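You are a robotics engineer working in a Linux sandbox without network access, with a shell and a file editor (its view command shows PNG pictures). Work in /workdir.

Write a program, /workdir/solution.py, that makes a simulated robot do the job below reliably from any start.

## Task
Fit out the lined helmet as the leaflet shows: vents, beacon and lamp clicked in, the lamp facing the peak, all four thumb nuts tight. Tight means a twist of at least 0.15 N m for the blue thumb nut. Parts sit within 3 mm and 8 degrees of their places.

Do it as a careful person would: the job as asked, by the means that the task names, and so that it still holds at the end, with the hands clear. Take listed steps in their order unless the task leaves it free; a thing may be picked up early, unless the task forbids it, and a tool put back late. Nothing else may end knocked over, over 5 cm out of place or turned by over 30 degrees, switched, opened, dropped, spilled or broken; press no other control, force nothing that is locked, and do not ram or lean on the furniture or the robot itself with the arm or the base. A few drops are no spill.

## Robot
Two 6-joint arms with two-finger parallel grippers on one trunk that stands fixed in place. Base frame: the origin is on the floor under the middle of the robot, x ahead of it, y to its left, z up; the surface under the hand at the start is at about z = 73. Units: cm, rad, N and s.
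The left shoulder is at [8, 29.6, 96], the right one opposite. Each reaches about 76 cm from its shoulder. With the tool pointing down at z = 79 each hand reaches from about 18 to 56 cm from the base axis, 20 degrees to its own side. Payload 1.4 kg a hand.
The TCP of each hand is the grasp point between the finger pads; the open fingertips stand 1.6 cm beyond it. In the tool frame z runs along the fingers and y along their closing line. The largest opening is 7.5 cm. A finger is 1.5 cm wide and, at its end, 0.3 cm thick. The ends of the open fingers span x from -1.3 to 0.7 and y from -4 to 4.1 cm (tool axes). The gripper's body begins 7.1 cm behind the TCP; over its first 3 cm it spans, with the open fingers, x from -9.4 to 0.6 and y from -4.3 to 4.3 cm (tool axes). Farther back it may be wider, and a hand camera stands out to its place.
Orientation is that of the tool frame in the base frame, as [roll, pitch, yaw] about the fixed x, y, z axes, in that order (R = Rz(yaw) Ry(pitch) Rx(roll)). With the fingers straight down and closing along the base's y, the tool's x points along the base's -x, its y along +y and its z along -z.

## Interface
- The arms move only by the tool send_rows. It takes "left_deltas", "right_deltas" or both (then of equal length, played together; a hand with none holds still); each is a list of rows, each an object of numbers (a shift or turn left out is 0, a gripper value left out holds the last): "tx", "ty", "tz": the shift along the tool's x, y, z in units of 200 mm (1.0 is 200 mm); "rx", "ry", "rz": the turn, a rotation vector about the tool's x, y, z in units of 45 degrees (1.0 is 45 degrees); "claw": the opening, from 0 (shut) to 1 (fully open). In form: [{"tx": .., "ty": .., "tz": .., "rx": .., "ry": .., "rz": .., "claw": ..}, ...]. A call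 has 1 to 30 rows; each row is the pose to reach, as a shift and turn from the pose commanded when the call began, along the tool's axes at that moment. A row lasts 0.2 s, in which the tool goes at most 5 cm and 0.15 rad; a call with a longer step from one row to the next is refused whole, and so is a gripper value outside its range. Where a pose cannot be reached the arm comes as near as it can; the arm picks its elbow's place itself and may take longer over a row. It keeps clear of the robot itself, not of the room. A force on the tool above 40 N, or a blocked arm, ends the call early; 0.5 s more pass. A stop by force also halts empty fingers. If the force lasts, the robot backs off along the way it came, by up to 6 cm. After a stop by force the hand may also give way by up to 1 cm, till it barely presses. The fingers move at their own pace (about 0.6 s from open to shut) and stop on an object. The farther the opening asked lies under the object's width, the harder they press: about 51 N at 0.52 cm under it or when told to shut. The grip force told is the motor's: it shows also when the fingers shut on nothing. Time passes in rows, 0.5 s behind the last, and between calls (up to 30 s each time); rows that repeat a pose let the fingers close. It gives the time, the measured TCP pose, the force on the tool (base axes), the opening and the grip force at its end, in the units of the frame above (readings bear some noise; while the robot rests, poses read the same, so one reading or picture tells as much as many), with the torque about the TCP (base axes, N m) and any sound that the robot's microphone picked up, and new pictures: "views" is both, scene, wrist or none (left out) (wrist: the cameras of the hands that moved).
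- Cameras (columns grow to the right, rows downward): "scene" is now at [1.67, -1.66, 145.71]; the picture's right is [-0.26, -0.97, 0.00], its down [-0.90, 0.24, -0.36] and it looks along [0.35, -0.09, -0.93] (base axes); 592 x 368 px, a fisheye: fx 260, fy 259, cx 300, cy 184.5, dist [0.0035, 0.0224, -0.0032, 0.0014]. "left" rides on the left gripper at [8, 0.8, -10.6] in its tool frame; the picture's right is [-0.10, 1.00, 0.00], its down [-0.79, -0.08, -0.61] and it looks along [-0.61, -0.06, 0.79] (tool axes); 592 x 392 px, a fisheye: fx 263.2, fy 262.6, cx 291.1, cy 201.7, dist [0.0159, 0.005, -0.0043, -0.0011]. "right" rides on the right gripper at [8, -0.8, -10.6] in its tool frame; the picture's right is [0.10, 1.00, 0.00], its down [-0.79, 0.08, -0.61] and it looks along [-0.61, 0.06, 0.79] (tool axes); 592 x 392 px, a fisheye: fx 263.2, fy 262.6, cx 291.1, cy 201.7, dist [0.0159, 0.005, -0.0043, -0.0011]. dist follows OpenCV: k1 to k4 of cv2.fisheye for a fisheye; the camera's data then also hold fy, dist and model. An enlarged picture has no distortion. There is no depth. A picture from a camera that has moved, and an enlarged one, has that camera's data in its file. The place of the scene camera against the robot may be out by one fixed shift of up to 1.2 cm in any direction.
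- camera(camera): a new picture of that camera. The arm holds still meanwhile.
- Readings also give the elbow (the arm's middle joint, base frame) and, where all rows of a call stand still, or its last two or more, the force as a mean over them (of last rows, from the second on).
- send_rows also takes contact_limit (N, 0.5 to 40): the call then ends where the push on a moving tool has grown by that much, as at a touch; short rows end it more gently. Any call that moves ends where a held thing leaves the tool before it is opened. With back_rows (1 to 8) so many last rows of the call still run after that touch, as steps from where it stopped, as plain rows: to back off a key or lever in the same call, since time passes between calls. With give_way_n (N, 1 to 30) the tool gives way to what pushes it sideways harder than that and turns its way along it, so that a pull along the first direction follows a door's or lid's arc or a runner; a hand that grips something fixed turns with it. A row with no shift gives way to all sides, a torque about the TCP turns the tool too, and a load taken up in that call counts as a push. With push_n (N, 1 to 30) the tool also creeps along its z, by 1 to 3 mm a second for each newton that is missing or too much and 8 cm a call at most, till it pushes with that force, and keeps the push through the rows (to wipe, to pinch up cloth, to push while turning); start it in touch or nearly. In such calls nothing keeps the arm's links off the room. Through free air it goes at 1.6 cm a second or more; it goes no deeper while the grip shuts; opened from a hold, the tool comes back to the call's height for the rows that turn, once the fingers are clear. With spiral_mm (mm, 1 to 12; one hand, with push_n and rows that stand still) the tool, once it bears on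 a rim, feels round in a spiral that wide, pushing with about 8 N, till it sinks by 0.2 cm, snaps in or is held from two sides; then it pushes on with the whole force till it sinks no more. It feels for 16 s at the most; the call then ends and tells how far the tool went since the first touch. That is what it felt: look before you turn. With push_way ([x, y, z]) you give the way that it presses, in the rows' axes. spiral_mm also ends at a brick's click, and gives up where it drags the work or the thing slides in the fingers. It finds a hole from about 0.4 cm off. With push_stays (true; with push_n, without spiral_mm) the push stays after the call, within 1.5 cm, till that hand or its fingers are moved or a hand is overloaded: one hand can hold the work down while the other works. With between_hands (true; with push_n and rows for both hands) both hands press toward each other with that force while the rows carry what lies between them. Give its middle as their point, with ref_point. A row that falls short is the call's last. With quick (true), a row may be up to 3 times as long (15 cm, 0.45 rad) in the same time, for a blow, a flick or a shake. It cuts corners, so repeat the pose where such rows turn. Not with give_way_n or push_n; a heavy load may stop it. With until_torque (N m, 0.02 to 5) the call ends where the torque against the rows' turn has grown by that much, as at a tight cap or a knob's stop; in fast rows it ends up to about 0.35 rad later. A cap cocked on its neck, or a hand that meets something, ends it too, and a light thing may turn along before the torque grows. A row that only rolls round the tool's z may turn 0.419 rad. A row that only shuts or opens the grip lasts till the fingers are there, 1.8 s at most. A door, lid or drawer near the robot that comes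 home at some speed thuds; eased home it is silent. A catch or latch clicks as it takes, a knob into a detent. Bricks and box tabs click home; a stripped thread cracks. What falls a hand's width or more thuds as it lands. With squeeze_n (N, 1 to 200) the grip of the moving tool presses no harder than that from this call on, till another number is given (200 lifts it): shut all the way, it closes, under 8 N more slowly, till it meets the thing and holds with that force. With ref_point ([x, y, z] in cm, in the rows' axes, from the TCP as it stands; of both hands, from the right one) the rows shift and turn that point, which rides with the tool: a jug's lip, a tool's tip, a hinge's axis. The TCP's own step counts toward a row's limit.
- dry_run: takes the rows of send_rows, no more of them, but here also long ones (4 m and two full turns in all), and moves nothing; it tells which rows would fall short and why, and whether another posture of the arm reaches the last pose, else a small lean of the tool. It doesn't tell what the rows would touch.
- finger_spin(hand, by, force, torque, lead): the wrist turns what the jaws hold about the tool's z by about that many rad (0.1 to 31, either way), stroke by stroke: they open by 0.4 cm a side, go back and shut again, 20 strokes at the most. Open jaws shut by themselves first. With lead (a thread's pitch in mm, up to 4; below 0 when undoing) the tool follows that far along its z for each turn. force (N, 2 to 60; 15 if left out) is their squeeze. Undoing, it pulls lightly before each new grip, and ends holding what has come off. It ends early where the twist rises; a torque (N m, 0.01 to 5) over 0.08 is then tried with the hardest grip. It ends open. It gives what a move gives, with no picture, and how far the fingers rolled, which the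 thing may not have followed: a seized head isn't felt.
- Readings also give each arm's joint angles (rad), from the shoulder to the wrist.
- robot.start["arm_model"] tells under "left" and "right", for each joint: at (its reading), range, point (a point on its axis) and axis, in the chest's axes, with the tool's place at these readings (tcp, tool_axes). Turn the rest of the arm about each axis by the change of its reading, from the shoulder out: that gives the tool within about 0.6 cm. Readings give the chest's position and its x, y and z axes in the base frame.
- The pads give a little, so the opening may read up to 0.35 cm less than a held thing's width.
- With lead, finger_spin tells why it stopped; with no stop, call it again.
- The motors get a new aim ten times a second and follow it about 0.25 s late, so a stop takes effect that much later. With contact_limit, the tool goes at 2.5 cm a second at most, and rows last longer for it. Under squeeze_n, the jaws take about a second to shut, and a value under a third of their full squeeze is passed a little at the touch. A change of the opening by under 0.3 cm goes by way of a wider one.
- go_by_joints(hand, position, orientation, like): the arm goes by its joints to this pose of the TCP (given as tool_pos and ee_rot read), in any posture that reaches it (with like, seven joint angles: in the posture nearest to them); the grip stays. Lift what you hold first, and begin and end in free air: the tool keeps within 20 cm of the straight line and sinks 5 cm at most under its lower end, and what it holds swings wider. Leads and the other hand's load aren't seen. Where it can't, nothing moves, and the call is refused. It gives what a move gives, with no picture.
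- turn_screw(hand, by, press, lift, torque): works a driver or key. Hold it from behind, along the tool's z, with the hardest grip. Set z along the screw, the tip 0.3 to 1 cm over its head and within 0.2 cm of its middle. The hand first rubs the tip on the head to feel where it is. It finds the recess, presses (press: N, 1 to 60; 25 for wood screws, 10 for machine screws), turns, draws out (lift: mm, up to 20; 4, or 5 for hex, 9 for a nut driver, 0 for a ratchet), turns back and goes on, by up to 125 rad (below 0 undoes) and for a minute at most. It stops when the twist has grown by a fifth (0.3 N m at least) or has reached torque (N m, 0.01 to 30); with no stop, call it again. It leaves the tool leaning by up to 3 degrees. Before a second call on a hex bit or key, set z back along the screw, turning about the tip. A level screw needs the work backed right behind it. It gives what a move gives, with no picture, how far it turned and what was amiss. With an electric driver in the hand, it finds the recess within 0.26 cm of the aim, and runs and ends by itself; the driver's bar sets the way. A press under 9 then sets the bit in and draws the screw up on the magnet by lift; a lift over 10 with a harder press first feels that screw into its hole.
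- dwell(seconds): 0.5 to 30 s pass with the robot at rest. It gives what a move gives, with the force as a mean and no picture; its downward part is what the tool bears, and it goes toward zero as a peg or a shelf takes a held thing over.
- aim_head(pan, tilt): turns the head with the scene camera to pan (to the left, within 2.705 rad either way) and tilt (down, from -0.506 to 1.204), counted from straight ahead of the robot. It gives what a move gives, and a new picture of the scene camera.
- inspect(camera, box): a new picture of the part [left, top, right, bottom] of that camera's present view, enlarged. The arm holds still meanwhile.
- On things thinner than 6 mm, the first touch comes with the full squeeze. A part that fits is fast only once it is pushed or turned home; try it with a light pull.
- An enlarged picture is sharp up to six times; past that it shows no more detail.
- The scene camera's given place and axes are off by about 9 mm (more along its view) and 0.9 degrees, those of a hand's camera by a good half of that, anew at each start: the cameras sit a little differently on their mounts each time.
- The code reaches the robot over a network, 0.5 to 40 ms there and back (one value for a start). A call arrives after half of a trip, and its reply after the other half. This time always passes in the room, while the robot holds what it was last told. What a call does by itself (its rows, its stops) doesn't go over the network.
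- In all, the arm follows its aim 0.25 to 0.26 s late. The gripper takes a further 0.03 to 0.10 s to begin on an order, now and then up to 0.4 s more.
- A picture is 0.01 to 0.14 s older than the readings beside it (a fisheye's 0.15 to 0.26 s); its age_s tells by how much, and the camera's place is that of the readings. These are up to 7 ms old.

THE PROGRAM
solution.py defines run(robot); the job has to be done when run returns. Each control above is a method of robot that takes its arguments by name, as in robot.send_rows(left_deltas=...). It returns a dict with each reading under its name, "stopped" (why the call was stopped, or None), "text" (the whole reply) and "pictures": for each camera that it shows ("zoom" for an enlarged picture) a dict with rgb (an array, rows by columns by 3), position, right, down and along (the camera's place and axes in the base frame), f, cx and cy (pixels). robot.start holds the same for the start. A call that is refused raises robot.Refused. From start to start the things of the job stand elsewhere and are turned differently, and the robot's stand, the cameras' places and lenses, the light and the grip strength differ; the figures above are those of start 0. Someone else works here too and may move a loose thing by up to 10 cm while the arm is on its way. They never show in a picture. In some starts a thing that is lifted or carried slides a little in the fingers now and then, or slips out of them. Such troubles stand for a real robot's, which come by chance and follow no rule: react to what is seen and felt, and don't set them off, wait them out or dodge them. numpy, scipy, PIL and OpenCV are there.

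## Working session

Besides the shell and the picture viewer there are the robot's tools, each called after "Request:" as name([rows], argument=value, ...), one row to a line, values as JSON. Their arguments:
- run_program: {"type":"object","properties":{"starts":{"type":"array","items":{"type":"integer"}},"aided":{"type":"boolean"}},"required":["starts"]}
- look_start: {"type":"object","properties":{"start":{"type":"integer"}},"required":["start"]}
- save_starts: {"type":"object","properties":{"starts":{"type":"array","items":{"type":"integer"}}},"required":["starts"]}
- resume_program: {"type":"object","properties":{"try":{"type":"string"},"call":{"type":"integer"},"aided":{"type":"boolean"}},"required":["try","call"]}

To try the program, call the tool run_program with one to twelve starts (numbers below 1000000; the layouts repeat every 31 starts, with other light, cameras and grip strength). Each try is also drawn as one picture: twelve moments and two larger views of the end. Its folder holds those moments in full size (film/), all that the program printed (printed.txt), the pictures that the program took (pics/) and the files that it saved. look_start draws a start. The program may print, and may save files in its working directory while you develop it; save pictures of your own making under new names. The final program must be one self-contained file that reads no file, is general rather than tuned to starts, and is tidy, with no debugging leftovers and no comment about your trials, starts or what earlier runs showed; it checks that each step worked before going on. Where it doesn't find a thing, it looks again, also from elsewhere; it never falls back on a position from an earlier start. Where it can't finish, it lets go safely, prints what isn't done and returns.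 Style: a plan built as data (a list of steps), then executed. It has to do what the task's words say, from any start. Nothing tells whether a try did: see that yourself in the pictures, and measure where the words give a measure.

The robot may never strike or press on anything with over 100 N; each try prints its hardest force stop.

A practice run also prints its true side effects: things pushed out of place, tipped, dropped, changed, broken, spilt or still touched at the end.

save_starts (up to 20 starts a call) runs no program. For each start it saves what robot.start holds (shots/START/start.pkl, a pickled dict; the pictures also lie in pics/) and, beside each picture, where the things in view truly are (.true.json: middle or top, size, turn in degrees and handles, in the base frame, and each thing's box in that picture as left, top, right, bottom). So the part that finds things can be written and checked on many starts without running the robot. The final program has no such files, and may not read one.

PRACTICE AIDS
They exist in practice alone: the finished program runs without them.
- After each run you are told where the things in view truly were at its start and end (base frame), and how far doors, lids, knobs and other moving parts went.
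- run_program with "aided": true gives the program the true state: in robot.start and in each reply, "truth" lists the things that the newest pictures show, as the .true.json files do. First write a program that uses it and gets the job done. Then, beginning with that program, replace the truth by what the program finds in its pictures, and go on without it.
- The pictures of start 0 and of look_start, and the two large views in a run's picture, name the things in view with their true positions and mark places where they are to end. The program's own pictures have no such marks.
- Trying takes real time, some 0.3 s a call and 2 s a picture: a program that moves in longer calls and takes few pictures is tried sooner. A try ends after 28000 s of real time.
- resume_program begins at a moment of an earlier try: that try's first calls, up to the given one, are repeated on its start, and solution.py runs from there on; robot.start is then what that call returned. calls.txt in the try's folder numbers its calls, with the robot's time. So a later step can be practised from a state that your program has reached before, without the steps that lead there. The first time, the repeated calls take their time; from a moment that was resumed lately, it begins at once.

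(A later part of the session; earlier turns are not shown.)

```bash
cd /workdir && cat src/d_*.py src/e_*.py
```

```text
# ---------------------------------------------------------------------------- pictures

def tone(rgb, colour):
    """How much pixels are of a colour: 0 to 1 for the hues, an open scale for the others."""
    red, green, blue = np.moveaxis(np.log(rgb + np.float32(10)), -1, 0)
    a, b = red - green, green - blue
    return {
        "orange": lambda: ramp(a, 0.3, 0.45) * ramp(b - 0.3 * a, 0, 0.1),
        "red": lambda: ramp(a, 0.2, 0.5) * ramp(0.4 * a - b, -0.1, 0.1),
        "yellow": lambda: ramp(b - 0.7 * a, 0.35, 0.55) * ramp(a, 0.45, 0.35),
        "blue": lambda: ramp(-a - b, 0.2, 0.5),
        "green": lambda: ramp(-a, 0, 0.1) * ramp(b, -0.1, 0) * ramp(green, 3.9, 4.2),
        "white": lambda: (np.minimum(red, blue) - 2 * np.abs(b)) / 0.5,
        "bright": lambda: green / 0.6,
        "dark": lambda: np.maximum(np.maximum(red, green), blue) / -0.6,
    }[colour]()


class Picture:
    """A camera's picture with its lens and its pose."""

    def __init__(self, data, frame):
        self.rgb, self.frame = np.ascontiguousarray(data["rgb"], np.uint8), frame
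        self.size = np.array(self.rgb.shape[1::-1])
        self.focal = np.array([data["f"], data.get("fy", data["f"])])
        self.centre = np.array([data["cx"], data["cy"]]) - 0.5
        self.fisheye = data.get("dist")

    @property
    def eye(self):
        return self.frame[:3, 3]

    def project(self, points):
        local = (points - self.eye) @ self.frame[:3, :3]
        if self.fisheye is None:
            return local[..., :2] / np.maximum(local[..., 2:], 0.1) * self.focal + self.centre
        off = np.arctan2(norm(local[..., :2], axis=-1, keepdims=True), local[..., 2:])
        return unit(local[..., :2]) * off * np.polyval([*self.fisheye[::-1], 1], off ** 2) * self.focal + self.centre

    def rays(self, pixels):
        """The ways in which pixels of an enlarged picture look."""
        flat = (pixels - self.centre) / self.focal
        return unit(flat @ self.frame[:3, :2].T + self.frame[:3, 2])

    def shows(self, pixels, border=0):
        return ((pixels >= border) & (pixels <= self.size - 1 - border)).all(-1)

    def scale(self, point):
        """Pixels to a centimetre at a point."""
        return self.focal[0] / max((point - self.eye) @ self.frame[:3, 2], 1)

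    def sample(self, pixels, blur):
        image = cv2.GaussianBlur(self.rgb.astype(np.float32), (0, 0), blur)
        return cv2.remap(image, pixels.astype(np.float32), None, cv2.INTER_LINEAR, borderMode=cv2.BORDER_REPLICATE)


def outline(shape, picture, blockers):
    """Points on the edges between colours that a picture should show of a shape.

    Gives the points, their outward normals in the picture and the colours within and without.
    """
    points, normals, owners = [np.zeros((0, 3))], [np.zeros((0, 2))], []
    for number, solid in enumerate(shape):
        pixels = picture.project(solid.points)
        if solid.colour is None or not picture.shows(pixels).any():
            continue
        ring = cv2.convexHull(pixels.astype(np.float32), returnPoints=False)[:, 0]
        ring = np.r_[ring, ring[0]]
        sides = np.diff(pixels[ring], axis=0)
        walked = np.r_[0, np.cumsum(norm(sides, axis=1))]
        count = int(np.clip(2.5 * np.sqrt(walked[-1]), 8, 80))
        side, share = np.divmod(np.interp((np.arange(count) + 0.5) / count * walked[-1], walked, range(len(ring))), 1)
        side, share = side.astype(int), share[:, None]
        points.append(solid.points[ring[side]] * (1 - share) + solid.points[ring[side + 1]] * share)
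        normals.append(unit(sides[side, ::-1] * (1, -1)))
        owners += [number] * count
    points, normals, solids = np.concatenate(points), np.concatenate(normals), [*shape, *blockers]
    pixels = picture.project(points)
    first, depth = first_hits(solids, picture.eye, picture.rays(np.r_[pixels - 0.3 * normals, pixels + normals]))
    (inner, outer), beside = first.reshape(2, -1), depth[len(points):]
    colours = np.array([solid.colour or "" for solid in solids] + [""])
    keep = (inner == owners) & (colours[inner] != colours[outer]) & picture.shows(pixels, 3)
    keep &= beside > norm(points - picture.eye, axis=1) - 0.5
    return points[keep], normals[keep], colours[inner[keep]], colours[outer[keep]]


def find_edges(picture, pixels, normals, inner, outer, reach, stride):
    """How far along each normal the picture changes from the inner colour to the outer, and how clearly."""
    count = int(reach / stride) + 5
    steps = np.arange(-count, count + 1) * stride
    strips = picture.sample(pixels[:, None] + normals[:, None] * steps[:, None], blur=0.3 + 0.8 * stride)
    fall = np.zeros((len(pixels), len(steps) - 8))
    for colours, sign in ((inner, 1), (outer, -1)):
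        for colour in set(" ".join(colours).split()):
            rows = np.char.find(colours, colour) >= 0
            shade = tone(strips[rows], colour)
            fall[rows] = np.maximum(fall[rows], sign * (shade[:, :-8] - shade[:, 8:]))
    steps = steps[4:-4]
    contrast = norm(strips[:, 6:-2] - strips[:, 2:-6], axis=2)
    clarity = np.sqrt(contrast) * np.minimum(fall, 0.5)
    best = (clarity * np.exp(-0.7 * (steps / reach) ** 2))[:, 1:-1].argmax(1) + 1
    rows = np.arange(len(best))
    before, top, after = (contrast[rows, best + k] for k in (-1, 0, 1))
    fraction = np.clip((after - before) / np.maximum(2 * top - before - after, 1e-3) / 2, -1, 1)
    return steps[best] + fraction * stride, ramp(clarity[rows, best], 0.3, 1.6)


@dataclass
class Fit:
    """A pose found in pictures, the share of its edges that they bear out, and how many were looked for."""
    frame: np.ndarray
    support: float
    edges: int


def fit_edges(shape, guess, pictures, spread, axes=np.eye(3), blockers=(), reaches=(0.3, 0.2, 0.1, 0.05), start=None):
    """Pulls a shape onto its edges in pictures.

    The spread tells how far the pose may be from the guess, along and about the given axes.
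    """
    prior = np.kron(np.eye(2), axes.T) / np.array(spread)[:, None]
    frame, borne = guess if start is None else start, np.zeros(0)
    for reach in reaches:
        slopes, gaps, weights, noises = [], [], [], []
        for picture in pictures:
            points, normals, inner, outer = outline(moved(shape, frame), picture, blockers)
            if len(points) < 8:
                continue
            pixels, scale = picture.project(points), picture.scale(points.mean(0))
            gap, weight = find_edges(picture, pixels, normals, inner, outer, max(2.5, reach * scale),
                                     max(0.5, 0.012 * scale))
            trials = picture.project(carry(nudged(frame, 1e-4 * np.eye(6)) @ inv(frame), points))
            slopes.append(((trials - pixels) * normals).sum(2).T / 1e-4 / scale)
            gaps.append(gap / scale)
            weights.append(weight)
            noises.append(np.full(len(gap), np.hypot(0.012, 0.45 / scale)))
        if not gaps:
            return Fit(frame, 0, 0)
        slope, gap, weight, noise = map(np.concatenate, (slopes, gaps, weights, noises))
        step, pull = np.zeros(6), prior @ step_between(frame, guess)
        for width in (1, 0.5, 0.25, 0.25, 0.25):
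            trust = weight / (1 + ((gap - slope @ step) / np.maximum(width * reach, 1.5 * noise)) ** 2) ** 2
            trust = slope.T * trust * min(1, 40 / len(gap)) / noise ** 2
            step = np.linalg.solve(trust @ slope + prior.T @ prior, trust @ gap + prior.T @ pull)
        frame, borne = nudged(frame, step), weight * np.exp(-((gap - slope @ step) / (3 * noise)) ** 2)
    return Fit(frame, borne.mean(), len(borne))


class Patch:
    """The colours round a point of a picture, seen square on, for matching drawings of a part."""

    def __init__(self, picture, kind, point, search, blockers):
        self.kind, self.eye, self.point = kind, picture.eye, point
        along = unit(point - self.eye)
        right = unit(np.cross(picture.frame[:3, 1], along))
        self.axes, self.range = np.c_[right, np.cross(along, right), along], norm(point - self.eye)
        self.scale = 22 / kind.radius
        self.margin = int(search * self.scale) + 1
        grid = np.moveaxis(np.indices([57 + 2 * self.margin] * 2)[::-1], 0, -1) - 28 - self.margin
        places = point + grid / self.scale @ self.axes[:, :2].T
        rgb = picture.sample(picture.project(places), blur=max(0.5, 0.4 * picture.scale(point) / self.scale))
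        depth = first_hits(blockers, self.eye, unit(places - self.eye).reshape(-1, 3))[1].reshape(grid.shape[:2])
        self.seen = (picture.shows(picture.project(places)) & (depth > self.range - 1.5)).astype(np.float32)
        main, dark = tone(rgb, kind.colour), tone(rgb, "dark")
        if kind.colour == "white":
            main = ramp(main, np.median(main), np.percentile(main, 98) + 0.01)
        dark = ramp(dark - np.percentile(dark, 30), 0.4, 1.4) * (1 - main)
        self.image = np.dstack([main, 0.5 * dark]).astype(np.float32) * self.seen[..., None]
        self.energy = np.dstack([(self.image ** 2).sum(2), self.seen])

    def draw(self, turn):
        """The part in its main colour and dark. Solids on the far side of the first go under it."""
        shape, image = self.kind.shape, np.zeros((171, 171, 2), np.uint8)
        eye = np.r_[(self.eye - self.point) @ turn + self.kind.middle, 1]
        for number in np.argsort(np.arange(len(shape)) * np.sign(self.kind.partings @ eye)):
            local = (shape[number].points - self.kind.middle) @ (turn.T @ self.axes)
            pixels = local[:, :2] * (3 * self.scale * self.range / (self.range + local[:, 2:])) + 85.5
            colour = shape[number].colour or ""
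            ink = 200 * (self.kind.colour in colour), 100 * (colour == "dark")
            cv2.fillConvexPoly(image, cv2.convexHull(pixels.astype(np.int32)), ink)
        return cv2.resize(image, (57, 57), interpolation=cv2.INTER_AREA).astype(np.float32) / 200

    def match(self, turn):
        """How well the part, turned so, matches at best, and the ray on which its middle then lies."""
        drawing = self.draw(turn)
        scores = cv2.matchTemplate(self.image, drawing, cv2.TM_CCORR)
        halo = cv2.dilate(drawing.max(2), np.ones((9, 9), np.uint8)) > 0.2
        own = (drawing ** 2).sum(2)
        energy = cv2.matchTemplate(self.energy, np.dstack([halo, 0.95 * own]), cv2.TM_CCORR)
        _, score, _, where = cv2.minMaxLoc(2 * scores / (energy + 0.05 * own.sum() + 1e-3))
        return score, unit(self.point + self.axes[:, :2] @ (np.array(where) - self.margin) / self.scale - self.eye)

    def climb(self, turn, axes):
        """Turns the part about some axes while that makes the match better."""
        best = self.match(turn)
        for degrees, axis in product((6, 3), axes):
            for sign in (1, -1):
                trial = about(axis, sign * degrees) @ turn
                result = self.match(trial)
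                if result[0] > best[0]:
                    turn, best = trial, result
                    break
        return turn, *best


# ---------------------------------------------------------------------------- the arms

UPPER_ARM, FOREARM, CRANK, WRIST_LINK = 26.4, 25.226, 0.2405, 7.4
WRIST_TO_TOOL = np.array([4.4, 0, 16.64])
LIMITS = np.array([(-2.583, 3.019), (-1.536, 2.059), (CRANK + 0.05, 3.054), (-1.536, 1.536), (0.035, 3.107),
                   (-2.059, 2.059)])
PARKED = np.array([0, -0.55, 1.75, 1.3, np.pi / 2, 0])
FRICTION_LAG = np.array([3, 6, 5, 4, 4, 3]) * 1e-3
STIFFNESS = np.array([80, 80, 80, 10, 10, 10])
WIDE_OPEN = 7.5
PAD = np.array([0, 0, 1.05])
MOUNTS = {"left": pose((7.95, 0.78, -10.64), rot((-0.4967, -0.5478, 1.6012))),
          "right": pose((7.95, -0.78, -10.64), rot((-0.5333, -0.4842, 1.4148)))}
TRUNK = [box((-20, 16.3), (-46, 46), (77.5, 85.8)), lathe(None, (6, 80), (9, 155)),
         *(lathe(None, (6.3, 80), (6.3, 100), at=(6, y, 0)) for y in (30, -30))]

# Sections of a finger: z, least x, greatest x, thickness.
FINGER = [(1.6, -0.45, 0.55, 0.33), (0.8, -1.15, 0.63, 0.5), (0, -1.85, 0.7, 0.7), (-1, -2.5, 0.7, 1),
          (-2.2, -3.3, 0.7, 1.6), (-3.4, -4.1, 0.65, 2.3), (-4.6, -4.8, 0.6, 2.9)]
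FINGER_POINTS = np.array([(x, y, z) for z, low, high, thickness in FINGER
                          for x in np.linspace(low, high, 3) for y in (0, thickness)])
FINGER_SOLIDS = [Solid(None, FINGER_POINTS[part] * (1, side, 1) + (0.05, 0, 0.05))
                 for side in (1, -1) for part in (slice(24), slice(18, None))]
# Balls round the rest of the hand: x, y, z, radius.
HAND_BALLS = np.array([(8.6, 0, -11.7, 2.1), (4.5, 0, -12.3, 1.4), (-4.2, 0, -12.8, 3.8),
                       *((x, side * y, z, r) for side in (1, -1) for x, y, z, r in
                         ((-2.3, 4.8, -6.3, 2), (-7.7, 4.8, -5.8, 2.1), (-1.8, 1.8, -8.6, 2.6), (-7, 2.1, -8.7, 2.9)))])


def fingers(tool, opening):
    return [solid.moved(tool @ pose(Y * np.sign(solid.points[:, 1].sum()) * opening / 2)) for solid in FINGER_SOLIDS]


def hand_balls(opening):
    """Middles, in the tool's axes, and radii of the balls that stand for the hand."""
    finger = FINGER_POINTS + np.multiply.outer(opening, Y / 2)[..., None, :]
    body = np.broadcast_to(HAND_BALLS[:, :3], finger.shape[:-2] + (len(HAND_BALLS), 3))
    return (np.concatenate([finger, finger * (1, -1, 1), body], -2),
            np.r_[np.zeros(2 * len(FINGER_POINTS)), HAND_BALLS[:, 3]])


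def link_slopes(q):
    """The angles of upper arm, forearm and wrist link from the upright."""
    return q[..., 1], q[..., 1] + q[..., 2] - CRANK, q[..., 1:4].sum(-1)


class Arm:
    """One arm: where it truly is for given joint readings, and how it is moved."""

    def __init__(self, robot, name):
        self.robot, self.name, self.side = robot, name, 1 if name == "right" else -1
        self.shoulder = np.array([6, -30 * self.side, 96])
        self.lens = robot.start["pictures"][name]
        self.stand, self.mount = np.eye(4), MOUNTS[name]
        self.offsets, self.sag = np.zeros(6), np.zeros(4)
        self.load = self.taken_at = None
        self.heard = ""
        self.note(robot.start)
        self.aim = self.joints

    def note(self, reply):
        self.joints = np.delete(np.array(reply[self.name + "_joint angles"], float), 2)
        self.opening, self.is_gripping = reply[self.name + "_width"], reply[self.name + "_finger_force"] > 4
        self.wrench = np.r_[reply[self.name + "_ft_force"], reply[self.name + "_torque"]]
        self.heard += reply["text"].partition("heard")[2]
        return reply

    # Kinematics. The ideal arm is the one that the robot's readings and rows speak of.

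    def ideal(self, q):
        """The tool's pose in the base frame, and points along the arm."""
        swing, slopes = rot(self.side * q[..., :1] * Z), link_slopes(q)
        out = swing[..., 0]
        points = [self.shoulder + 2 * out]
        for length, slope in zip((UPPER_ARM, FOREARM, WRIST_LINK), slopes):
            points.append(points[-1] + length * (np.sin(slope)[..., None] * out + np.cos(slope)[..., None] * Z))
        _, elbow, bend, wrist = points
        link = swing @ rot(slopes[2][..., None] * Y)
        turn = link @ rot(self.side * (q[..., 4:5] - np.pi / 2) * X) @ rot(self.side * q[..., 5:] * Z)
        along = [elbow + (bend - elbow) * share for share in (0, 0.25, 0.5, 0.75, 1)] + [wrist, wrist - 6.5 * link[..., 0]]
        return pose(wrist + turn @ WRIST_TO_TOOL, turn), np.stack(along, -2)

    def flex(self, q):
        """By how much the true joint angles differ from the readings."""
        upper, fore, link = map(np.sin, link_slopes(q))
        loads = np.stack([upper + 0.6 * fore + 0.3 * link, fore + 0.4 * link, link, np.cos(q[..., 4])], -1)
        return self.offsets + (loads * self.sag) @ np.eye(6)[1:5]

    def tool_at(self, q):
        return self.stand @ self.ideal(q + self.flex(q))[0]

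    @property
    def tool(self):
        return self.tool_at(self.joints)

    def solve(self, tool):
        """The joint readings that bring the tool to a pose, and how far they keep from their limits."""
        tool = inv(self.stand) @ tool
        x, y, z = np.moveaxis(carry(tool, -WRIST_TO_TOOL) - self.shoulder, -1, 0)
        swing = np.arctan2(y, x)
        turn = rot(-swing[..., None] * Z) @ tool[..., :3, :3]
        slope = np.arctan2(turn[..., 0, 2], turn[..., 2, 2]) % (2 * np.pi)
        out, up = np.hypot(x, y) - 2 - WRIST_LINK * np.sin(slope), z - WRIST_LINK * np.cos(slope)
        stretch = (out ** 2 + up ** 2 - UPPER_ARM ** 2 - FOREARM ** 2) / (2 * UPPER_ARM * FOREARM)
        bend = np.arccos(np.clip(stretch, -1, 1))
        lean = np.arctan2(out, up) - np.arctan2(FOREARM * np.sin(bend), UPPER_ARM + FOREARM * np.cos(bend))
        q = np.stack([self.side * swing, lean, bend + CRANK, slope - lean - bend - CRANK,
                      np.pi / 2 - self.side * np.arcsin(np.clip(turn[..., 1, 2], -1, 1)),
                      self.side * np.arctan2(turn[..., 1, 0], turn[..., 1, 1])], -1)
        q = q - self.flex(q - self.flex(q))
        slack = np.minimum(q - LIMITS[:, 0], LIMITS[:, 1] - q).min(-1)
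        return q, np.minimum(slack, bend - 0.05)

    def room(self, q, opening, obstacles, enough=4.0, caution=1):
        """How far the fingers and their load keep from obstacles; for the rest it is divided by caution."""
        tool, links = self.ideal(q + self.flex(q))
        points, radii = hand_balls(opening)
        if self.load:
            held = carry(self.load.frame, self.load.kind.points[::7])
            points, radii = np.r_[points, held], np.r_[radii, np.zeros(len(held))]
        points = carry(self.stand, np.concatenate([carry(tool, points), links], -2))
        radii = np.r_[radii, [4.8] * links.shape[-2]]
        return (clearances(obstacles, points, radii, enough * caution) / np.where(radii > 0, caution, 1)).min(-1)

    def body(self, q):
        """The forearm and the hand as one obstacle."""
        tool, links = self.ideal(q)
        points = carry(self.stand, np.r_[links, carry(tool, np.r_[HAND_BALLS[:, :3], [(0, 0, 0)]])])
        return Solid(None, np.concatenate([points + corner for corner in product((-3.5, 3.5), repeat=3)]))

    def motions(self, q):
        """How fast each joint shifts (in metres) and turns the place between the pads."""
        pads = self.tool_at(q + 1e-4 * np.eye(7, 6, -1)) @ pose(PAD)
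        return np.array([step_between(pads[0], pad) for pad in pads[1:]]) * np.repeat([1e2, 1e4], 3)

    def strides(self, start, end):
        """The length of a move of the joints, in rows at a brisk pace."""
        tools = self.ideal(np.linspace(start, end, 7))[0]
        turns = rotvec(tools[1:, :3, :3] @ np.swapaxes(tools[:-1, :3, :3], 1, 2))
        return 6 * max(norm(np.diff(tools[:, :3, 3], axis=0), axis=1).max() / 3.5, norm(turns, axis=1).max() / 0.12,
                       np.abs(end - start).max() / 0.8)

    def route(self, goal, opening, obstacles):
        """Joint angles to pass on a free way to a goal. The way leaves more room away from its ends."""
        ends = np.array([self.joints, goal])
        places, tight = self.tool_at(ends)[:, :3, 3], self.room(ends, opening, obstacles)

        def free_part(start, end):
            way = np.linspace(start, end, int(3 * self.strides(start, end)) + 3)
            gone = norm(self.tool_at(way)[:, None, :3, 3] - places, axis=2)
            wanted = np.minimum((np.minimum(0.7 * tight, tight - 0.1) + 0.12 * gone).min(1), 3)
            blocked = np.flatnonzero(self.room(way, opening, obstacles) < wanted)
            return way[blocked[0] * 2 // 3] if len(blocked) else end

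        if free_part(self.joints, goal) is goal:
            return [goal]
        random, trees = np.random.default_rng(0), [[[end]] for end in ends]
        for count in range(250):
            between = ends[count % 2] + (ends[1 - count % 2] - ends[count % 2]) * random.uniform(0, 0.6)
            target = between + (PARKED - between) * random.uniform(0, 0.5) + random.normal(0, 0.1 + count / 600, 6)
            target = np.clip(target, LIMITS[:, 0] + 0.15, LIMITS[:, 1] - 0.15)
            for tree in trees:
                branch = min(tree, key=lambda way: norm(way[-1] - target))
                tree.append(branch + [free_part(branch[-1], target)])
            if trees[0][-1][-1] is trees[1][-1][-1]:
                rest, way = trees[0][-1][1:] + trees[1][-1][-2::-1], [self.joints]
                while rest:
                    far = next(k for k in reversed(range(len(rest))) if not k or free_part(way[-1], rest[k]) is rest[k])
                    way, rest = way + [rest[far]], rest[far + 1:]
                return way[1:]
        raise Trouble(f"no free way for the {self.name} arm")

    # Moves.

    def send(self, path, opening=None, **options):
        """Plays joint angles as rows, with more rows between them where they are far apart."""
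        path = [q for start, end in zip([self.aim, *path], path)
                for q in np.linspace(start, end, int(self.strides(start, end) / 1.22) + 2)[1:]]
        for first in range(0, len(path), 30):
            part = np.array(path[first:first + 30])
            rows = []
            for step in inv(self.ideal(self.aim)[0]) @ self.ideal(part)[0]:
                numbers = np.r_[step[:3, 3] / 20, rotvec(step[:3, :3]) / (45 * DEG)].tolist()
                rows.append(dict(zip(("tx", "ty", "tz", "rx", "ry", "rz"), numbers)))
                if opening is not None:
                    rows[-1]["claw"] = float(np.clip(opening / WIDE_OPEN, 0, 1))
            reply = self.note(self.robot.send_rows(**{self.name + "_deltas": rows}, **options))
            if reply["stopped"] or "out of reach" in reply["text"]:
                self.aim = self.joints
                raise Trouble(f"the {self.name} arm was stopped: {reply['stopped'] or 'out of reach'}")
            self.aim = part[-1]

    def anchor(self):
        """Makes the robot's commanded pose a known one. For free air only."""
        tool = self.ideal(self.joints)[0]
        self.aim = self.joints
        self.note(self.robot.go_by_joints(hand=self.name, position=tool[:3, 3].tolist(),
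                                          orientation=Rotation.from_matrix(tool[:3, :3]).as_euler("xyz").tolist()))

    def travel(self, goal, obstacles, opening=None):
        """Goes to joint angles round the obstacles, with a soft start and a soft end."""
        way = np.array([self.aim, *self.route(goal, max(self.opening, opening or 0), obstacles)])
        marks = np.cumsum([0] + [self.strides(start, end) + 1e-6 for start, end in zip(way, way[1:])])
        count = int(marks[-1]) + 4
        pace = np.minimum(np.minimum(np.arange(1, count + 1) / 3, np.arange(count, 0, -1) / 4), 1)
        gone = np.cumsum(pace) / pace.sum() * marks[-1]
        self.send(np.stack([np.interp(gone, marks, angles) for angles in way.T], 1), opening)

    def go(self, tool, obstacles, opening=None):
        """Travels to a pose of the tool and comes to rest there."""
        goal, slack = self.solve(tool)
        if slack < 0.015:
            raise Trouble(f"out of the {self.name} arm's reach")
        self.travel(goal, obstacles, opening)
        self.rest()

    def follow(self, tools, opening=None, press=0):
        """Leads the tool through poses, pressing down with some force.

        Each joint is aimed ahead by what it gives under that force and by what its friction holds it back.
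        """
        path, slack = self.solve(np.array(tools))
        if slack.min() < 0.015:
            raise Trouble(f"out of the {self.name} arm's reach")
        aims, place, lag = [], self.joints, np.zeros(6)
        for q in path:
            moving = np.abs(q - place) > 0.0008
            lag = np.where(moving, np.sign(q - place) * FRICTION_LAG, lag)
            place = np.where(moving, q, place)
            give = -press * self.motions(q)[:, 2] / STIFFNESS if press else 0
            aims.append(np.clip(q + lag + give, *(LIMITS + (0.005, -0.005)).T))
        self.send([*np.linspace(self.aim, aims[0], int(press / 3) + 2)[1:-1], *aims, aims[-1]], opening)

    def glide(self, goal, pace=0.6, opening=None, press=0):
        """Goes straight to a pose of the tool."""
        step = step_between(self.tool, goal)
        count = int(max(norm(step[:3]), 10 * norm(step[3:])) / pace) + 1
        self.follow(nudged(self.tool, np.outer(np.arange(1, count + 1) / count, step)), opening, press)

    def back_off(self, way):
        """Goes as far along a way as the arm reaches."""
        tools = shifted(self.tool, np.outer(np.arange(1, 9) / 8, way))
        tools = tools[np.minimum.accumulate(self.solve(tools)[1]) > 0.02]
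        if len(tools):
            self.follow(tools)

    def inch(self, point, shift, joints):
        """Shifts a point of the hand a little with a few joints; friction holds the others just where they are."""
        steps = np.zeros(6)
        steps[joints] = np.linalg.lstsq(self.levers(point)[joints, :len(shift)].T, shift, rcond=0.1)[0]
        moving = np.abs(steps) > 0.0015
        aim = np.where(moving, self.joints + steps + np.sign(steps) * FRICTION_LAG, self.aim)
        self.send([*np.linspace(self.aim, aim, 3 + int(np.abs(steps).max() / 0.01))[1:], aim])

    def levers(self, point):
        """How fast each joint moves a point of the hand."""
        tools = self.tool_at(self.joints + 1e-4 * np.eye(6))
        return (carry(tools @ inv(self.tool), point) - point) / 1e-4

    def twist(self):
        """The torque about the upright with which the held thing resists a clockwise turn."""
        return self.wrench[5]

    def rest(self):
        self.note(self.robot.dwell(seconds=0.5))

    def grip(self, opening, squeeze=200):
        self.send([self.aim], opening, squeeze_n=squeeze)

    def look(self, points, least=50):
        """An enlarged picture from the hand's camera of the region that holds some points."""
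        return zoom(self.robot, self.name, Picture(self.lens, self.tool @ self.mount), points, least)


def zoom(robot, camera, whole, points, least):
    pixels = np.clip(whole.project(np.array(points)), 0, whole.size)
    half = np.clip(np.ptp(pixels, axis=0).max() / 2 + 8, least, 150)
    middle = np.clip((pixels.min(0) + pixels.max(0)) / 2, half, whole.size - half)
    reply = robot.inspect(camera=camera, box=[int(edge) for edge in (*middle - half, *middle + half)])
    return Picture(reply["pictures"]["zoom"], whole.frame)
```

```bash
cd /workdir && cat src/f_*.py
```

```text
# ---------------------------------------------------------------------------- finding things

def seek(picture, image, points, weights, guess, spread):
    """The pose near a guess at which weighted points gather the most of an image."""
    random, best = np.random.default_rng(0), np.zeros((1, 6))
    for stage in range(9):
        count, width = (4000, 1) if stage < 3 else (2000, 0.9 * 0.68 ** stage)
        around = best[random.integers(len(best), size=count)] * (stage >= 3)
        steps = np.r_[best, around + random.normal(size=(count, 6)) * spread * width]
        pixels = picture.project(carry(nudged(guess, steps), points)).astype(np.float32)
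        scores = cv2.remap(image.astype(np.float32), pixels, None, cv2.INTER_LINEAR) @ weights
        best = steps[np.argsort(-scores)[:120 - 13 * stage]]
    return nudged(guess, best[0]), scores.max() / weights[weights > 0].sum()


def seek_sheet(picture, image, corners, guess, spread):
    """Finds a rectangle that stands out in an image."""
    points, shares = [], np.linspace(0.1, 0.9, 6)[:, None]
    for start, end, onward in zip(corners, np.roll(corners, -1, 0), np.roll(corners, -2, 0)):
        points += [start + (end - start) * shares + unit(onward - end) * inset for inset in (0.6, -0.6, 3, -3)]
    return seek(picture, image, np.concatenate(points), np.tile(np.repeat([1, -1], 6), 8), guess, spread)


def fit_helmet(pictures, guess, fitted, spread, blockers=(), **options):
    """Fits the helmet with those of its parts that have no play. The spread holds for its crown."""
    shape = moved(HELMET + [solid for thing in fitted if thing.kind.is_round for solid in thing.shape], pose(-CROWN))
    blockers = [*blockers, *(thing.hull.moved(guess) for thing in fitted if not thing.kind.is_round)]
    fit = fit_edges(shape, guess @ pose(CROWN), pictures, spread, blockers=blockers, **options)
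    return Fit(fit.frame @ pose(-CROWN), fit.support, fit.edges)


def levelled(helmet):
    """The helmet's pose, set flat on the board."""
    return pose(carry(helmet, CROWN) * (1, 1, 0), rot(rotvec(helmet[:3, :3]) * Z))


def seek_helmet(picture, guess, spread, blockers=()):
    """Finds the bare helmet by the bright rings of its sockets."""
    grey = picture.rgb.min(2).astype(np.float32)
    ridges = np.clip(cv2.GaussianBlur(grey, (0, 0), 1.5) - cv2.GaussianBlur(grey, (0, 0), 4), -20, 30)
    points = np.concatenate([circle(12) * ring + (x, y, 0) for x, y, ring in SOCKETS])
    crown, _ = seek(picture, cv2.GaussianBlur(ridges, (0, 0), 1), points, np.ones(len(points)),
                    guess @ pose(CROWN), spread)
    return fit_helmet([picture], crown @ pose(-CROWN), [], [2] * 3 + [0.1] * 3, blockers, reaches=(0.2, 0.15, 0.1, 0.05))


def camera_pose(data):
    left, _, right = np.linalg.svd(np.array([data["right"], data["down"], data["along"]], float).T)
    return pose(data["position"], left @ right)


def above_surface(eye, ray, height):
    """The point of a ray at a height over the table, the board or a holder."""
    return eye + ray * min(first_hits(SURFACES, eye - height * Z, ray[None])[1][0], 200)


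def grounded(kind, frame, eye):
    """A part's pose, slid along the line of sight till it touches the bench."""
    way = unit(eye - frame[:3, 3])
    for _ in range(3):
        frame = shifted(frame, -way * clearances(SURFACES, carry(frame, kind.points), 0).min())
    return frame


def locate(kind, pictures, point, search, blockers):
    """Finds how a loose part lies near a point. The pose is the one that the last picture shows."""
    patches = [Patch(picture, kind, point, search, blockers) for picture in pictures]
    scores = np.array([np.mean([patch.match(turn)[0] for patch in patches]) for turn in kind.turns])
    tried, results = [], []
    for number in np.argsort(-scores):
        turn = kind.turns[number]
        if len(tried) == 5 or scores[number] < scores.max() - 0.06:
            break
        if any(kind.difference(turn, other) < 20 * DEG for other in tried):
            continue
        tried.append(turn)
        merit = 0
        for picture, patch in zip(pictures, patches):
            turn, _, ray = patch.climb(turn, [Z])
            height = carry(kind.lying(turn, np.zeros(3)), kind.middle)[2]
            guess = pose(above_surface(picture.eye, ray, height), turn)
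            fit = fit_edges(moved(kind.shape, pose(-kind.middle)), guess, [picture], (2, 2, 0.4, 0.12, 0.12, 0.3),
                            blockers=[*blockers, *SURFACES[1:]], reaches=(0.12 * kind.radius + 0.1, 0.25, 0.15, 0.1, 0.05))
            turn = fit.frame[:3, :3]
            merit += fit.support + 0.15 * np.log(1 + fit.support * fit.edges) + 2 * patch.match(turn)[0]
        unsteady = ramp(norm(rotvec(kind.topple(turn))), 4 * DEG, 15 * DEG)
        results.append((merit - 0.08 * unsteady, Fit(fit.frame @ pose(-kind.middle), fit.support, fit.edges)))
    return max(results, key=lambda result: result[0])[1]


def spots(picture, kind, background):
    """Points over the bench where a picture shows enough of a part's colour, the largest first."""
    shade = tone(cv2.GaussianBlur(picture.rgb, (0, 0), 1.2), kind.colour)
    level = 0.5
    if kind.colour == "white":
        pixels = picture.project(np.array(list(product(np.linspace(*BOARD_X, 8), np.linspace(*BOARD_Y, 20), [BOARD_TOP]))))
        columns, rows = pixels[picture.shows(pixels)].astype(int).T
        level = np.percentile(shade[rows, columns] if len(rows) > 20 else shade, 60) + 0.6
    mask = cv2.morphologyEx((shade > level).astype(np.uint8), cv2.MORPH_CLOSE, np.ones((5, 5), np.uint8))
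    thickness, found = cv2.distanceTransform(np.pad(mask, 1), cv2.DIST_L2, 5)[1:-1, 1:-1].copy(), []
    for _ in range(150):
        _, thickest, _, pixel = cv2.minMaxLoc(thickness)
        if thickest < 2:
            break
        ray = picture.rays(np.array(pixel))
        point = above_surface(picture.eye, ray, 1.2)
        scale = picture.scale(point)
        cv2.circle(thickness, pixel, int(max(1.5 * thickest, min(kind.radius, 3) * scale)), 0, -1)
        on_table = TABLE_X[0] - 1 < point[0] < TABLE_X[1] and TABLE_Y[0] < point[1] < TABLE_Y[1]
        hidden = first_hits(background, picture.eye, ray[None])[1][0] < norm(point - picture.eye) + 1
        if on_table and not hidden and min(0.16 * kind.radius, 1) < thickest / scale < 1.3 * kind.radius:
            found.append(point)
    return found


class Bench:
    """What is known of the workplace: where the robot stands, what lies about and what is fitted."""

    def __init__(self, robot):
        self.robot = robot
        self.arms = [Arm(robot, "left"), Arm(robot, "right")]
        self.helmet, self.leaflet = np.eye(4), None
        self.loose, self.fitted = [], []
        self.overview = self.stand = None

    def lying_about(self, kind):
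        return [thing for thing in self.loose if thing.kind is kind]

    def fitted_at(self, seat):
        return next((thing for thing in self.fitted if norm((thing.frame - seat.frame)[:3, 3]) < 0.7), None)

    def tall_things(self, but=None):
        shape = HELMET + [solid for thing in self.fitted if thing is not but for solid in thing.shape]
        return moved([solid for solid in shape if not solid.is_mark], self.helmet) + [self.leaflet]

    def obstacles(self, arm, but=None, parked=False):
        others = [other.body(PARKED if parked else other.joints) for other in self.arms if other is not arm]
        loose = [solid for thing in self.loose if thing is not but for solid in thing.shape]
        return SURFACES + PEGS + WALLS + moved(TRUNK, arm.stand) + self.tall_things(but) + others + loose

    def park(self, but=None):
        for arm in self.arms:
            if arm is not but and np.abs(arm.joints - PARKED).max() > 0.05:
                arm.travel(PARKED, self.obstacles(arm) if self.leaflet else [])

    def look(self, points, least=45):
        """An enlarged picture from the scene camera."""
        return zoom(self.robot, "scene", self.overview, points, least)

    def find_helmet(self):
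        """Finds the board, the helmet on it and the leaflet, and so sets up the bench frame."""
        corners = np.array([(x, y, BOARD_TOP) for x, y in zip(np.repeat(BOARD_X, 2), (*BOARD_Y, *BOARD_Y[::-1]))])
        for pan, tilt in ((0, 1.05), (0.15, 0.95), (-0.15, 1.15), (0.4, 0.9), (-0.4, 0.9)):
            data = self.robot.aim_head(pan=pan, tilt=tilt)["pictures"]["scene"]
            self.robot.dwell(seconds=0.5)
            data = self.robot.camera(camera="scene")["pictures"]["scene"]
            view = self.overview = Picture(data, camera_pose(data))
            board, _ = seek_sheet(view, tone(view.rgb, "green"), corners, pose((47, 0, 73)), (8, 8, 0.5, 0, 0, 0.1))
            fit = seek_helmet(self.look(carry(board, CROWN + 11 * circle(8))), board, (0.6, 0.6, 0.6, 0.01, 0.01, 0.02))
            if fit.support > 0.6:
                break
        else:
            raise Trouble("the helmet is not to be seen")
        view.frame = inv(fit.frame) @ view.frame
        self.stand = pose(CROWN) @ inv(pose(carry(fit.frame, CROWN), levelled(fit.frame)[:3, :3]))
        for arm in self.arms:
            arm.stand = self.stand
        white = tone(view.rgb, "white")
        white = ramp(white, *np.percentile(white, (50, 97)))
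        self.leaflet = LEAFLET.moved(seek_sheet(view, white, LEAFLET_FACE, pose((32, -26, 0)), (5, 6, 0, 0, 0, 0.2))[0])

    def track_helmet(self):
        """Finds the helmet anew; it has some play between its pegs."""
        picture = self.look(CROWN + 11 * circle(8))
        fits = []
        for turn, shift in product((0, -4, 4), (np.zeros(3), *0.5 * circle(6))):
            guess = self.helmet @ pose(shift, about(Z, turn))
            fits.append(fit_helmet([picture], guess, self.fitted, (0.4, 0.4, 0.02, 0.001, 0.001, 0.05)))
            if fits[-1].support > 0.75:
                break
        self.helmet = levelled(max(fits, key=lambda fit: fit.support).frame)

    def missing(self, kind):
        return KIT[kind] - sum(thing.kind is kind for thing in self.loose + self.fitted)

    def survey(self, look, regions, blockers=()):
        """Brings the list of loose parts up to date."""
        pictures, blockers = [look(region) for region in regions], [*self.tall_things(), *blockers]
        for thing, picture in product(list(self.loose), pictures):
            if thing in self.loose and in_sight(picture, thing, blockers):
                if Patch(picture, thing.kind, thing.middle, 0.4, blockers).match(thing.frame[:3, :3])[0] < 0.75:
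                    self.loose.remove(thing)
        for kind in filter(self.missing, KIT):
            found = []
            for picture in pictures:
                for point in spots(picture, kind, blockers):
                    known = self.loose + [thing for support, thing in found if support > 0.6]
                    if not any(thing.kind.colour == kind.colour and touches(thing, point) for thing in known):
                        close = look(ball(point, 1.6 * kind.radius))
                        fit = locate(kind, [close], point, 0.7 * kind.radius, blockers)
                        thing = Thing(kind, grounded(kind, fit.frame, close.eye), close)
                        found.append((fit.support * ramp(fit.edges, 0, 10 * kind.radius), thing))
            for support, thing in sorted(found, key=lambda entry: -entry[0]):
                if (support > (0.5 if kind.colour == "white" else 0.25) and self.missing(kind)
                        and all(norm(other.middle - thing.middle) > kind.radius for other in self.lying_about(kind))):
                    self.loose.append(thing)

    def survey_from_above(self):
        tiles = [list(product((-22, 30), (y - 24, y + 24), [0])) for y in (-38, -2, 34)]
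        self.survey(self.look, tiles)


def touches(thing, point):
    return clearances([thing.hull], point[None], 0)[0] < 0.6


def in_sight(picture, thing, blockers):
    rim = thing.middle + 0.6 * thing.kind.radius * circle(6)
    depths = first_hits(blockers, picture.eye, unit(rim - picture.eye))[1]
    return picture.shows(picture.project(rim), 5).all() and (depths > norm(rim - picture.eye, axis=1)).all()


def look_round(bench):
    """Takes in the bench from the head."""
    if bench.leaflet is None:
        for arm in bench.arms:
            arm.anchor()
        bench.park()
        bench.find_helmet()
    else:
        bench.park()
        bench.track_helmet()
    bench.survey_from_above()


def visible(picture, points, blockers):
    ways = points - picture.eye
    return picture.shows(picture.project(points), 15) & (first_hits(blockers, picture.eye, unit(ways))[1] > norm(ways, axis=1))


def search(bench, kind):
    """Looks for a part from the head, then with the hands where the head cannot see, then with them everywhere."""
    lacking = bench.missing(kind)
    look_round(bench)
    points = np.array(list(product(np.arange(TABLE_X[0] + 1, 34, 2), np.arange(-55, 56, 2), [2])))
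    points = points[clearances([HELMET[0], bench.leaflet], points, 0) > 0.7]
    hidden = ~visible(bench.overview, points, [HELMET[0], *moved(TRUNK[:1], bench.stand)])
    for unseen in (points[hidden], points[::5]):
        for _ in range(6):
            if bench.missing(kind) < lacking:
                return
            if not len(unseen):
                break
            target = max(unseen, key=lambda point: (norm(unseen - point, axis=1) < 10).sum())
            near, views = norm(unseen - target, axis=1) < 18, []
            for arm in bench.arms:
                for q in viewpoints(arm, target, bench.obstacles(arm, parked=True), (22, 42), 3)[0][:150]:
                    tool = arm.tool_at(q)
                    seen = near & visible(Picture(arm.lens, tool @ arm.mount), unseen, [HELMET[0], *fingers(tool, WIDE_OPEN)])
                    views.append((seen.sum(), arm, q, seen))
            count, arm, q, seen = max(views, key=lambda view: view[0], default=(0, None, None, None))
            if count:
                bench.park(but=arm)
                arm.go(arm.tool_at(q), bench.obstacles(arm), WIDE_OPEN)
                bench.survey(arm.look, [(unseen[seen, None] + 3 * circle(4)).reshape(-1, 3)], fingers(arm.tool, WIDE_OPEN))
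            unseen = unseen[~(seen if count else near)]
    if bench.missing(kind) >= lacking:
        raise Trouble(f"the {kind.name} is not to be found")


# ---------------------------------------------------------------------------- calibration

def fingertips(arm):
    """Where the hand's camera sees the fingertips: pairs of a point of the tool and a ray in the camera's axes."""
    pictures, openings = [], []
    arm.travel(PARKED - 0.55 * np.eye(6)[3], [])
    for opening in (WIDE_OPEN, 1.6, 4.4):
        arm.grip(opening)
        pictures.append(arm.look(carry(arm.tool, [(0.6, y, 1.6) for y in (-5.5, 5.5)])))
        openings.append(arm.opening)
    shades = np.array([cv2.GaussianBlur(picture.rgb.mean(2), (0, 0), 1) for picture in pictures])
    behind, pairs = shades.max(0), []
    for picture, shade, opening in zip(pictures, shades, openings):
        black = np.median(shade[shade < 0.75 * behind])
        mask = (shade < (behind + black) / 2) & (shade < 0.85 * behind)
        _, labels, stats, middles = cv2.connectedComponentsWithStats(mask.astype(np.uint8))
        largest = np.argsort(-stats[1:, cv2.CC_STAT_AREA])[:2] + 1
        for side, label in zip((-1, 1), sorted(largest, key=lambda label: middles[label, 0])):
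            rows, columns = np.nonzero(labels == label)
            pixel = np.array([columns[rows < rows.min() + 2].mean(), rows.min() - 0.5])
            pairs.append(((0.6, side * (opening / 2 + 0.18), 1.6), picture.rays(pixel) @ picture.frame[:3, :3]))
    return np.array(pairs)


def viewpoints(arm, target, obstacles, distances, room, count=3000):
    """Joint angles, chosen at random, at which the hand's camera looks at a point past the fingertips."""
    random = np.random.default_rng(1)
    turns = (about(Z, random.uniform(0, 360, count)) @ about(Y, random.uniform(125, 215, count))
             @ about(X, random.uniform(-45, 45, count)))
    sight = arm.mount[:3, :3] @ unit(np.array([0, -0.33, 1]))
    ahead = arm.mount[:3, 3] + np.outer(random.uniform(*distances, count), sight)
    tools = pose(target - np.einsum("nij,nj->ni", turns, ahead), turns)
    q, slack = arm.solve(tools)
    steep = -(turns @ sight)[:, 2]
    q, steep = q[slack > 0.15], steep[slack > 0.15]
    free = arm.room(q, WIDE_OPEN, obstacles, room + 1) > room
    return q[free], steep[free]


def calibrate(bench, name):
    """Learns the errors of an arm's readings and of its camera's mount from views of the fingers and the helmet."""
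    arm = next(arm for arm in bench.arms if arm.name == name)
    stand, tips, views = bench.stand, fingertips(arm), []
    prior = np.repeat([0.6, 0.012, 0.035, 1, 0.015, 0.003], [3, 3, 6, 3, 4, 2])

    def misfit(errors):
        arm.mount, arm.offsets, arm.sag = nudged(MOUNTS[arm.name], errors[:6]), errors[6:12], errors[15:19]
        arm.stand = nudged(np.eye(4), np.r_[errors[12:15], errors[19:], 0]) @ stand
        gaps = [errors / prior / 2, (unit(carry(inv(arm.mount), tips[:, 0])) - tips[:, 1]).ravel() / 0.001]
        for q, crown in views:
            gaps.append(step_between(pose(CROWN), arm.tool_at(q) @ arm.mount @ crown) / np.repeat([0.07, 0.004], 3))
        return np.concatenate(gaps)

    def adjust(errors):
        errors = least_squares(misfit, errors, x_scale=prior, loss="soft_l1").x
        misfit(errors)
        return errors

    errors = adjust(np.zeros(len(prior)))
    choices, steep = viewpoints(arm, CROWN + 2 * Y, bench.obstacles(arm), (21, 30), 5, count=8000)
    choices = choices[steep > min(0.55, np.median(steep))]
    chosen = [choices[norm(choices - choices.mean(0), axis=1).argmin()]]
    while len(chosen) < 14:
        apart = norm((choices[:, None] - chosen) / (choices.std(0) + 0.05), axis=2).min(1)
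        chosen.append(choices[apart.argmax()])
    for q in [chosen[0], *sorted(chosen[1:8], key=lambda q: q[5]), *chosen[8:]]:
        arm.travel(q, bench.obstacles(arm), WIDE_OPEN)
        arm.rest()
        picture = arm.look(CROWN + 2 * Y + 9.5 * circle(12))
        doubt = 1 if len(views) < 2 else 0.5
        fit = seek_helmet(picture, np.eye(4), np.repeat([1.3, 0.035], 3) * doubt, fingers(arm.tool, arm.opening))
        if fit.support > 0.55 and fit.edges > 120:
            views.append((arm.joints, inv(picture.frame) @ fit.frame @ pose(CROWN)))
            errors = adjust(errors)
        if len(views) == 8:
            break
    arm.travel(PARKED, bench.obstacles(arm))
    if len(views) < 4:
        raise Trouble(f"the {arm.name} hand's camera does not make out the helmet")
```

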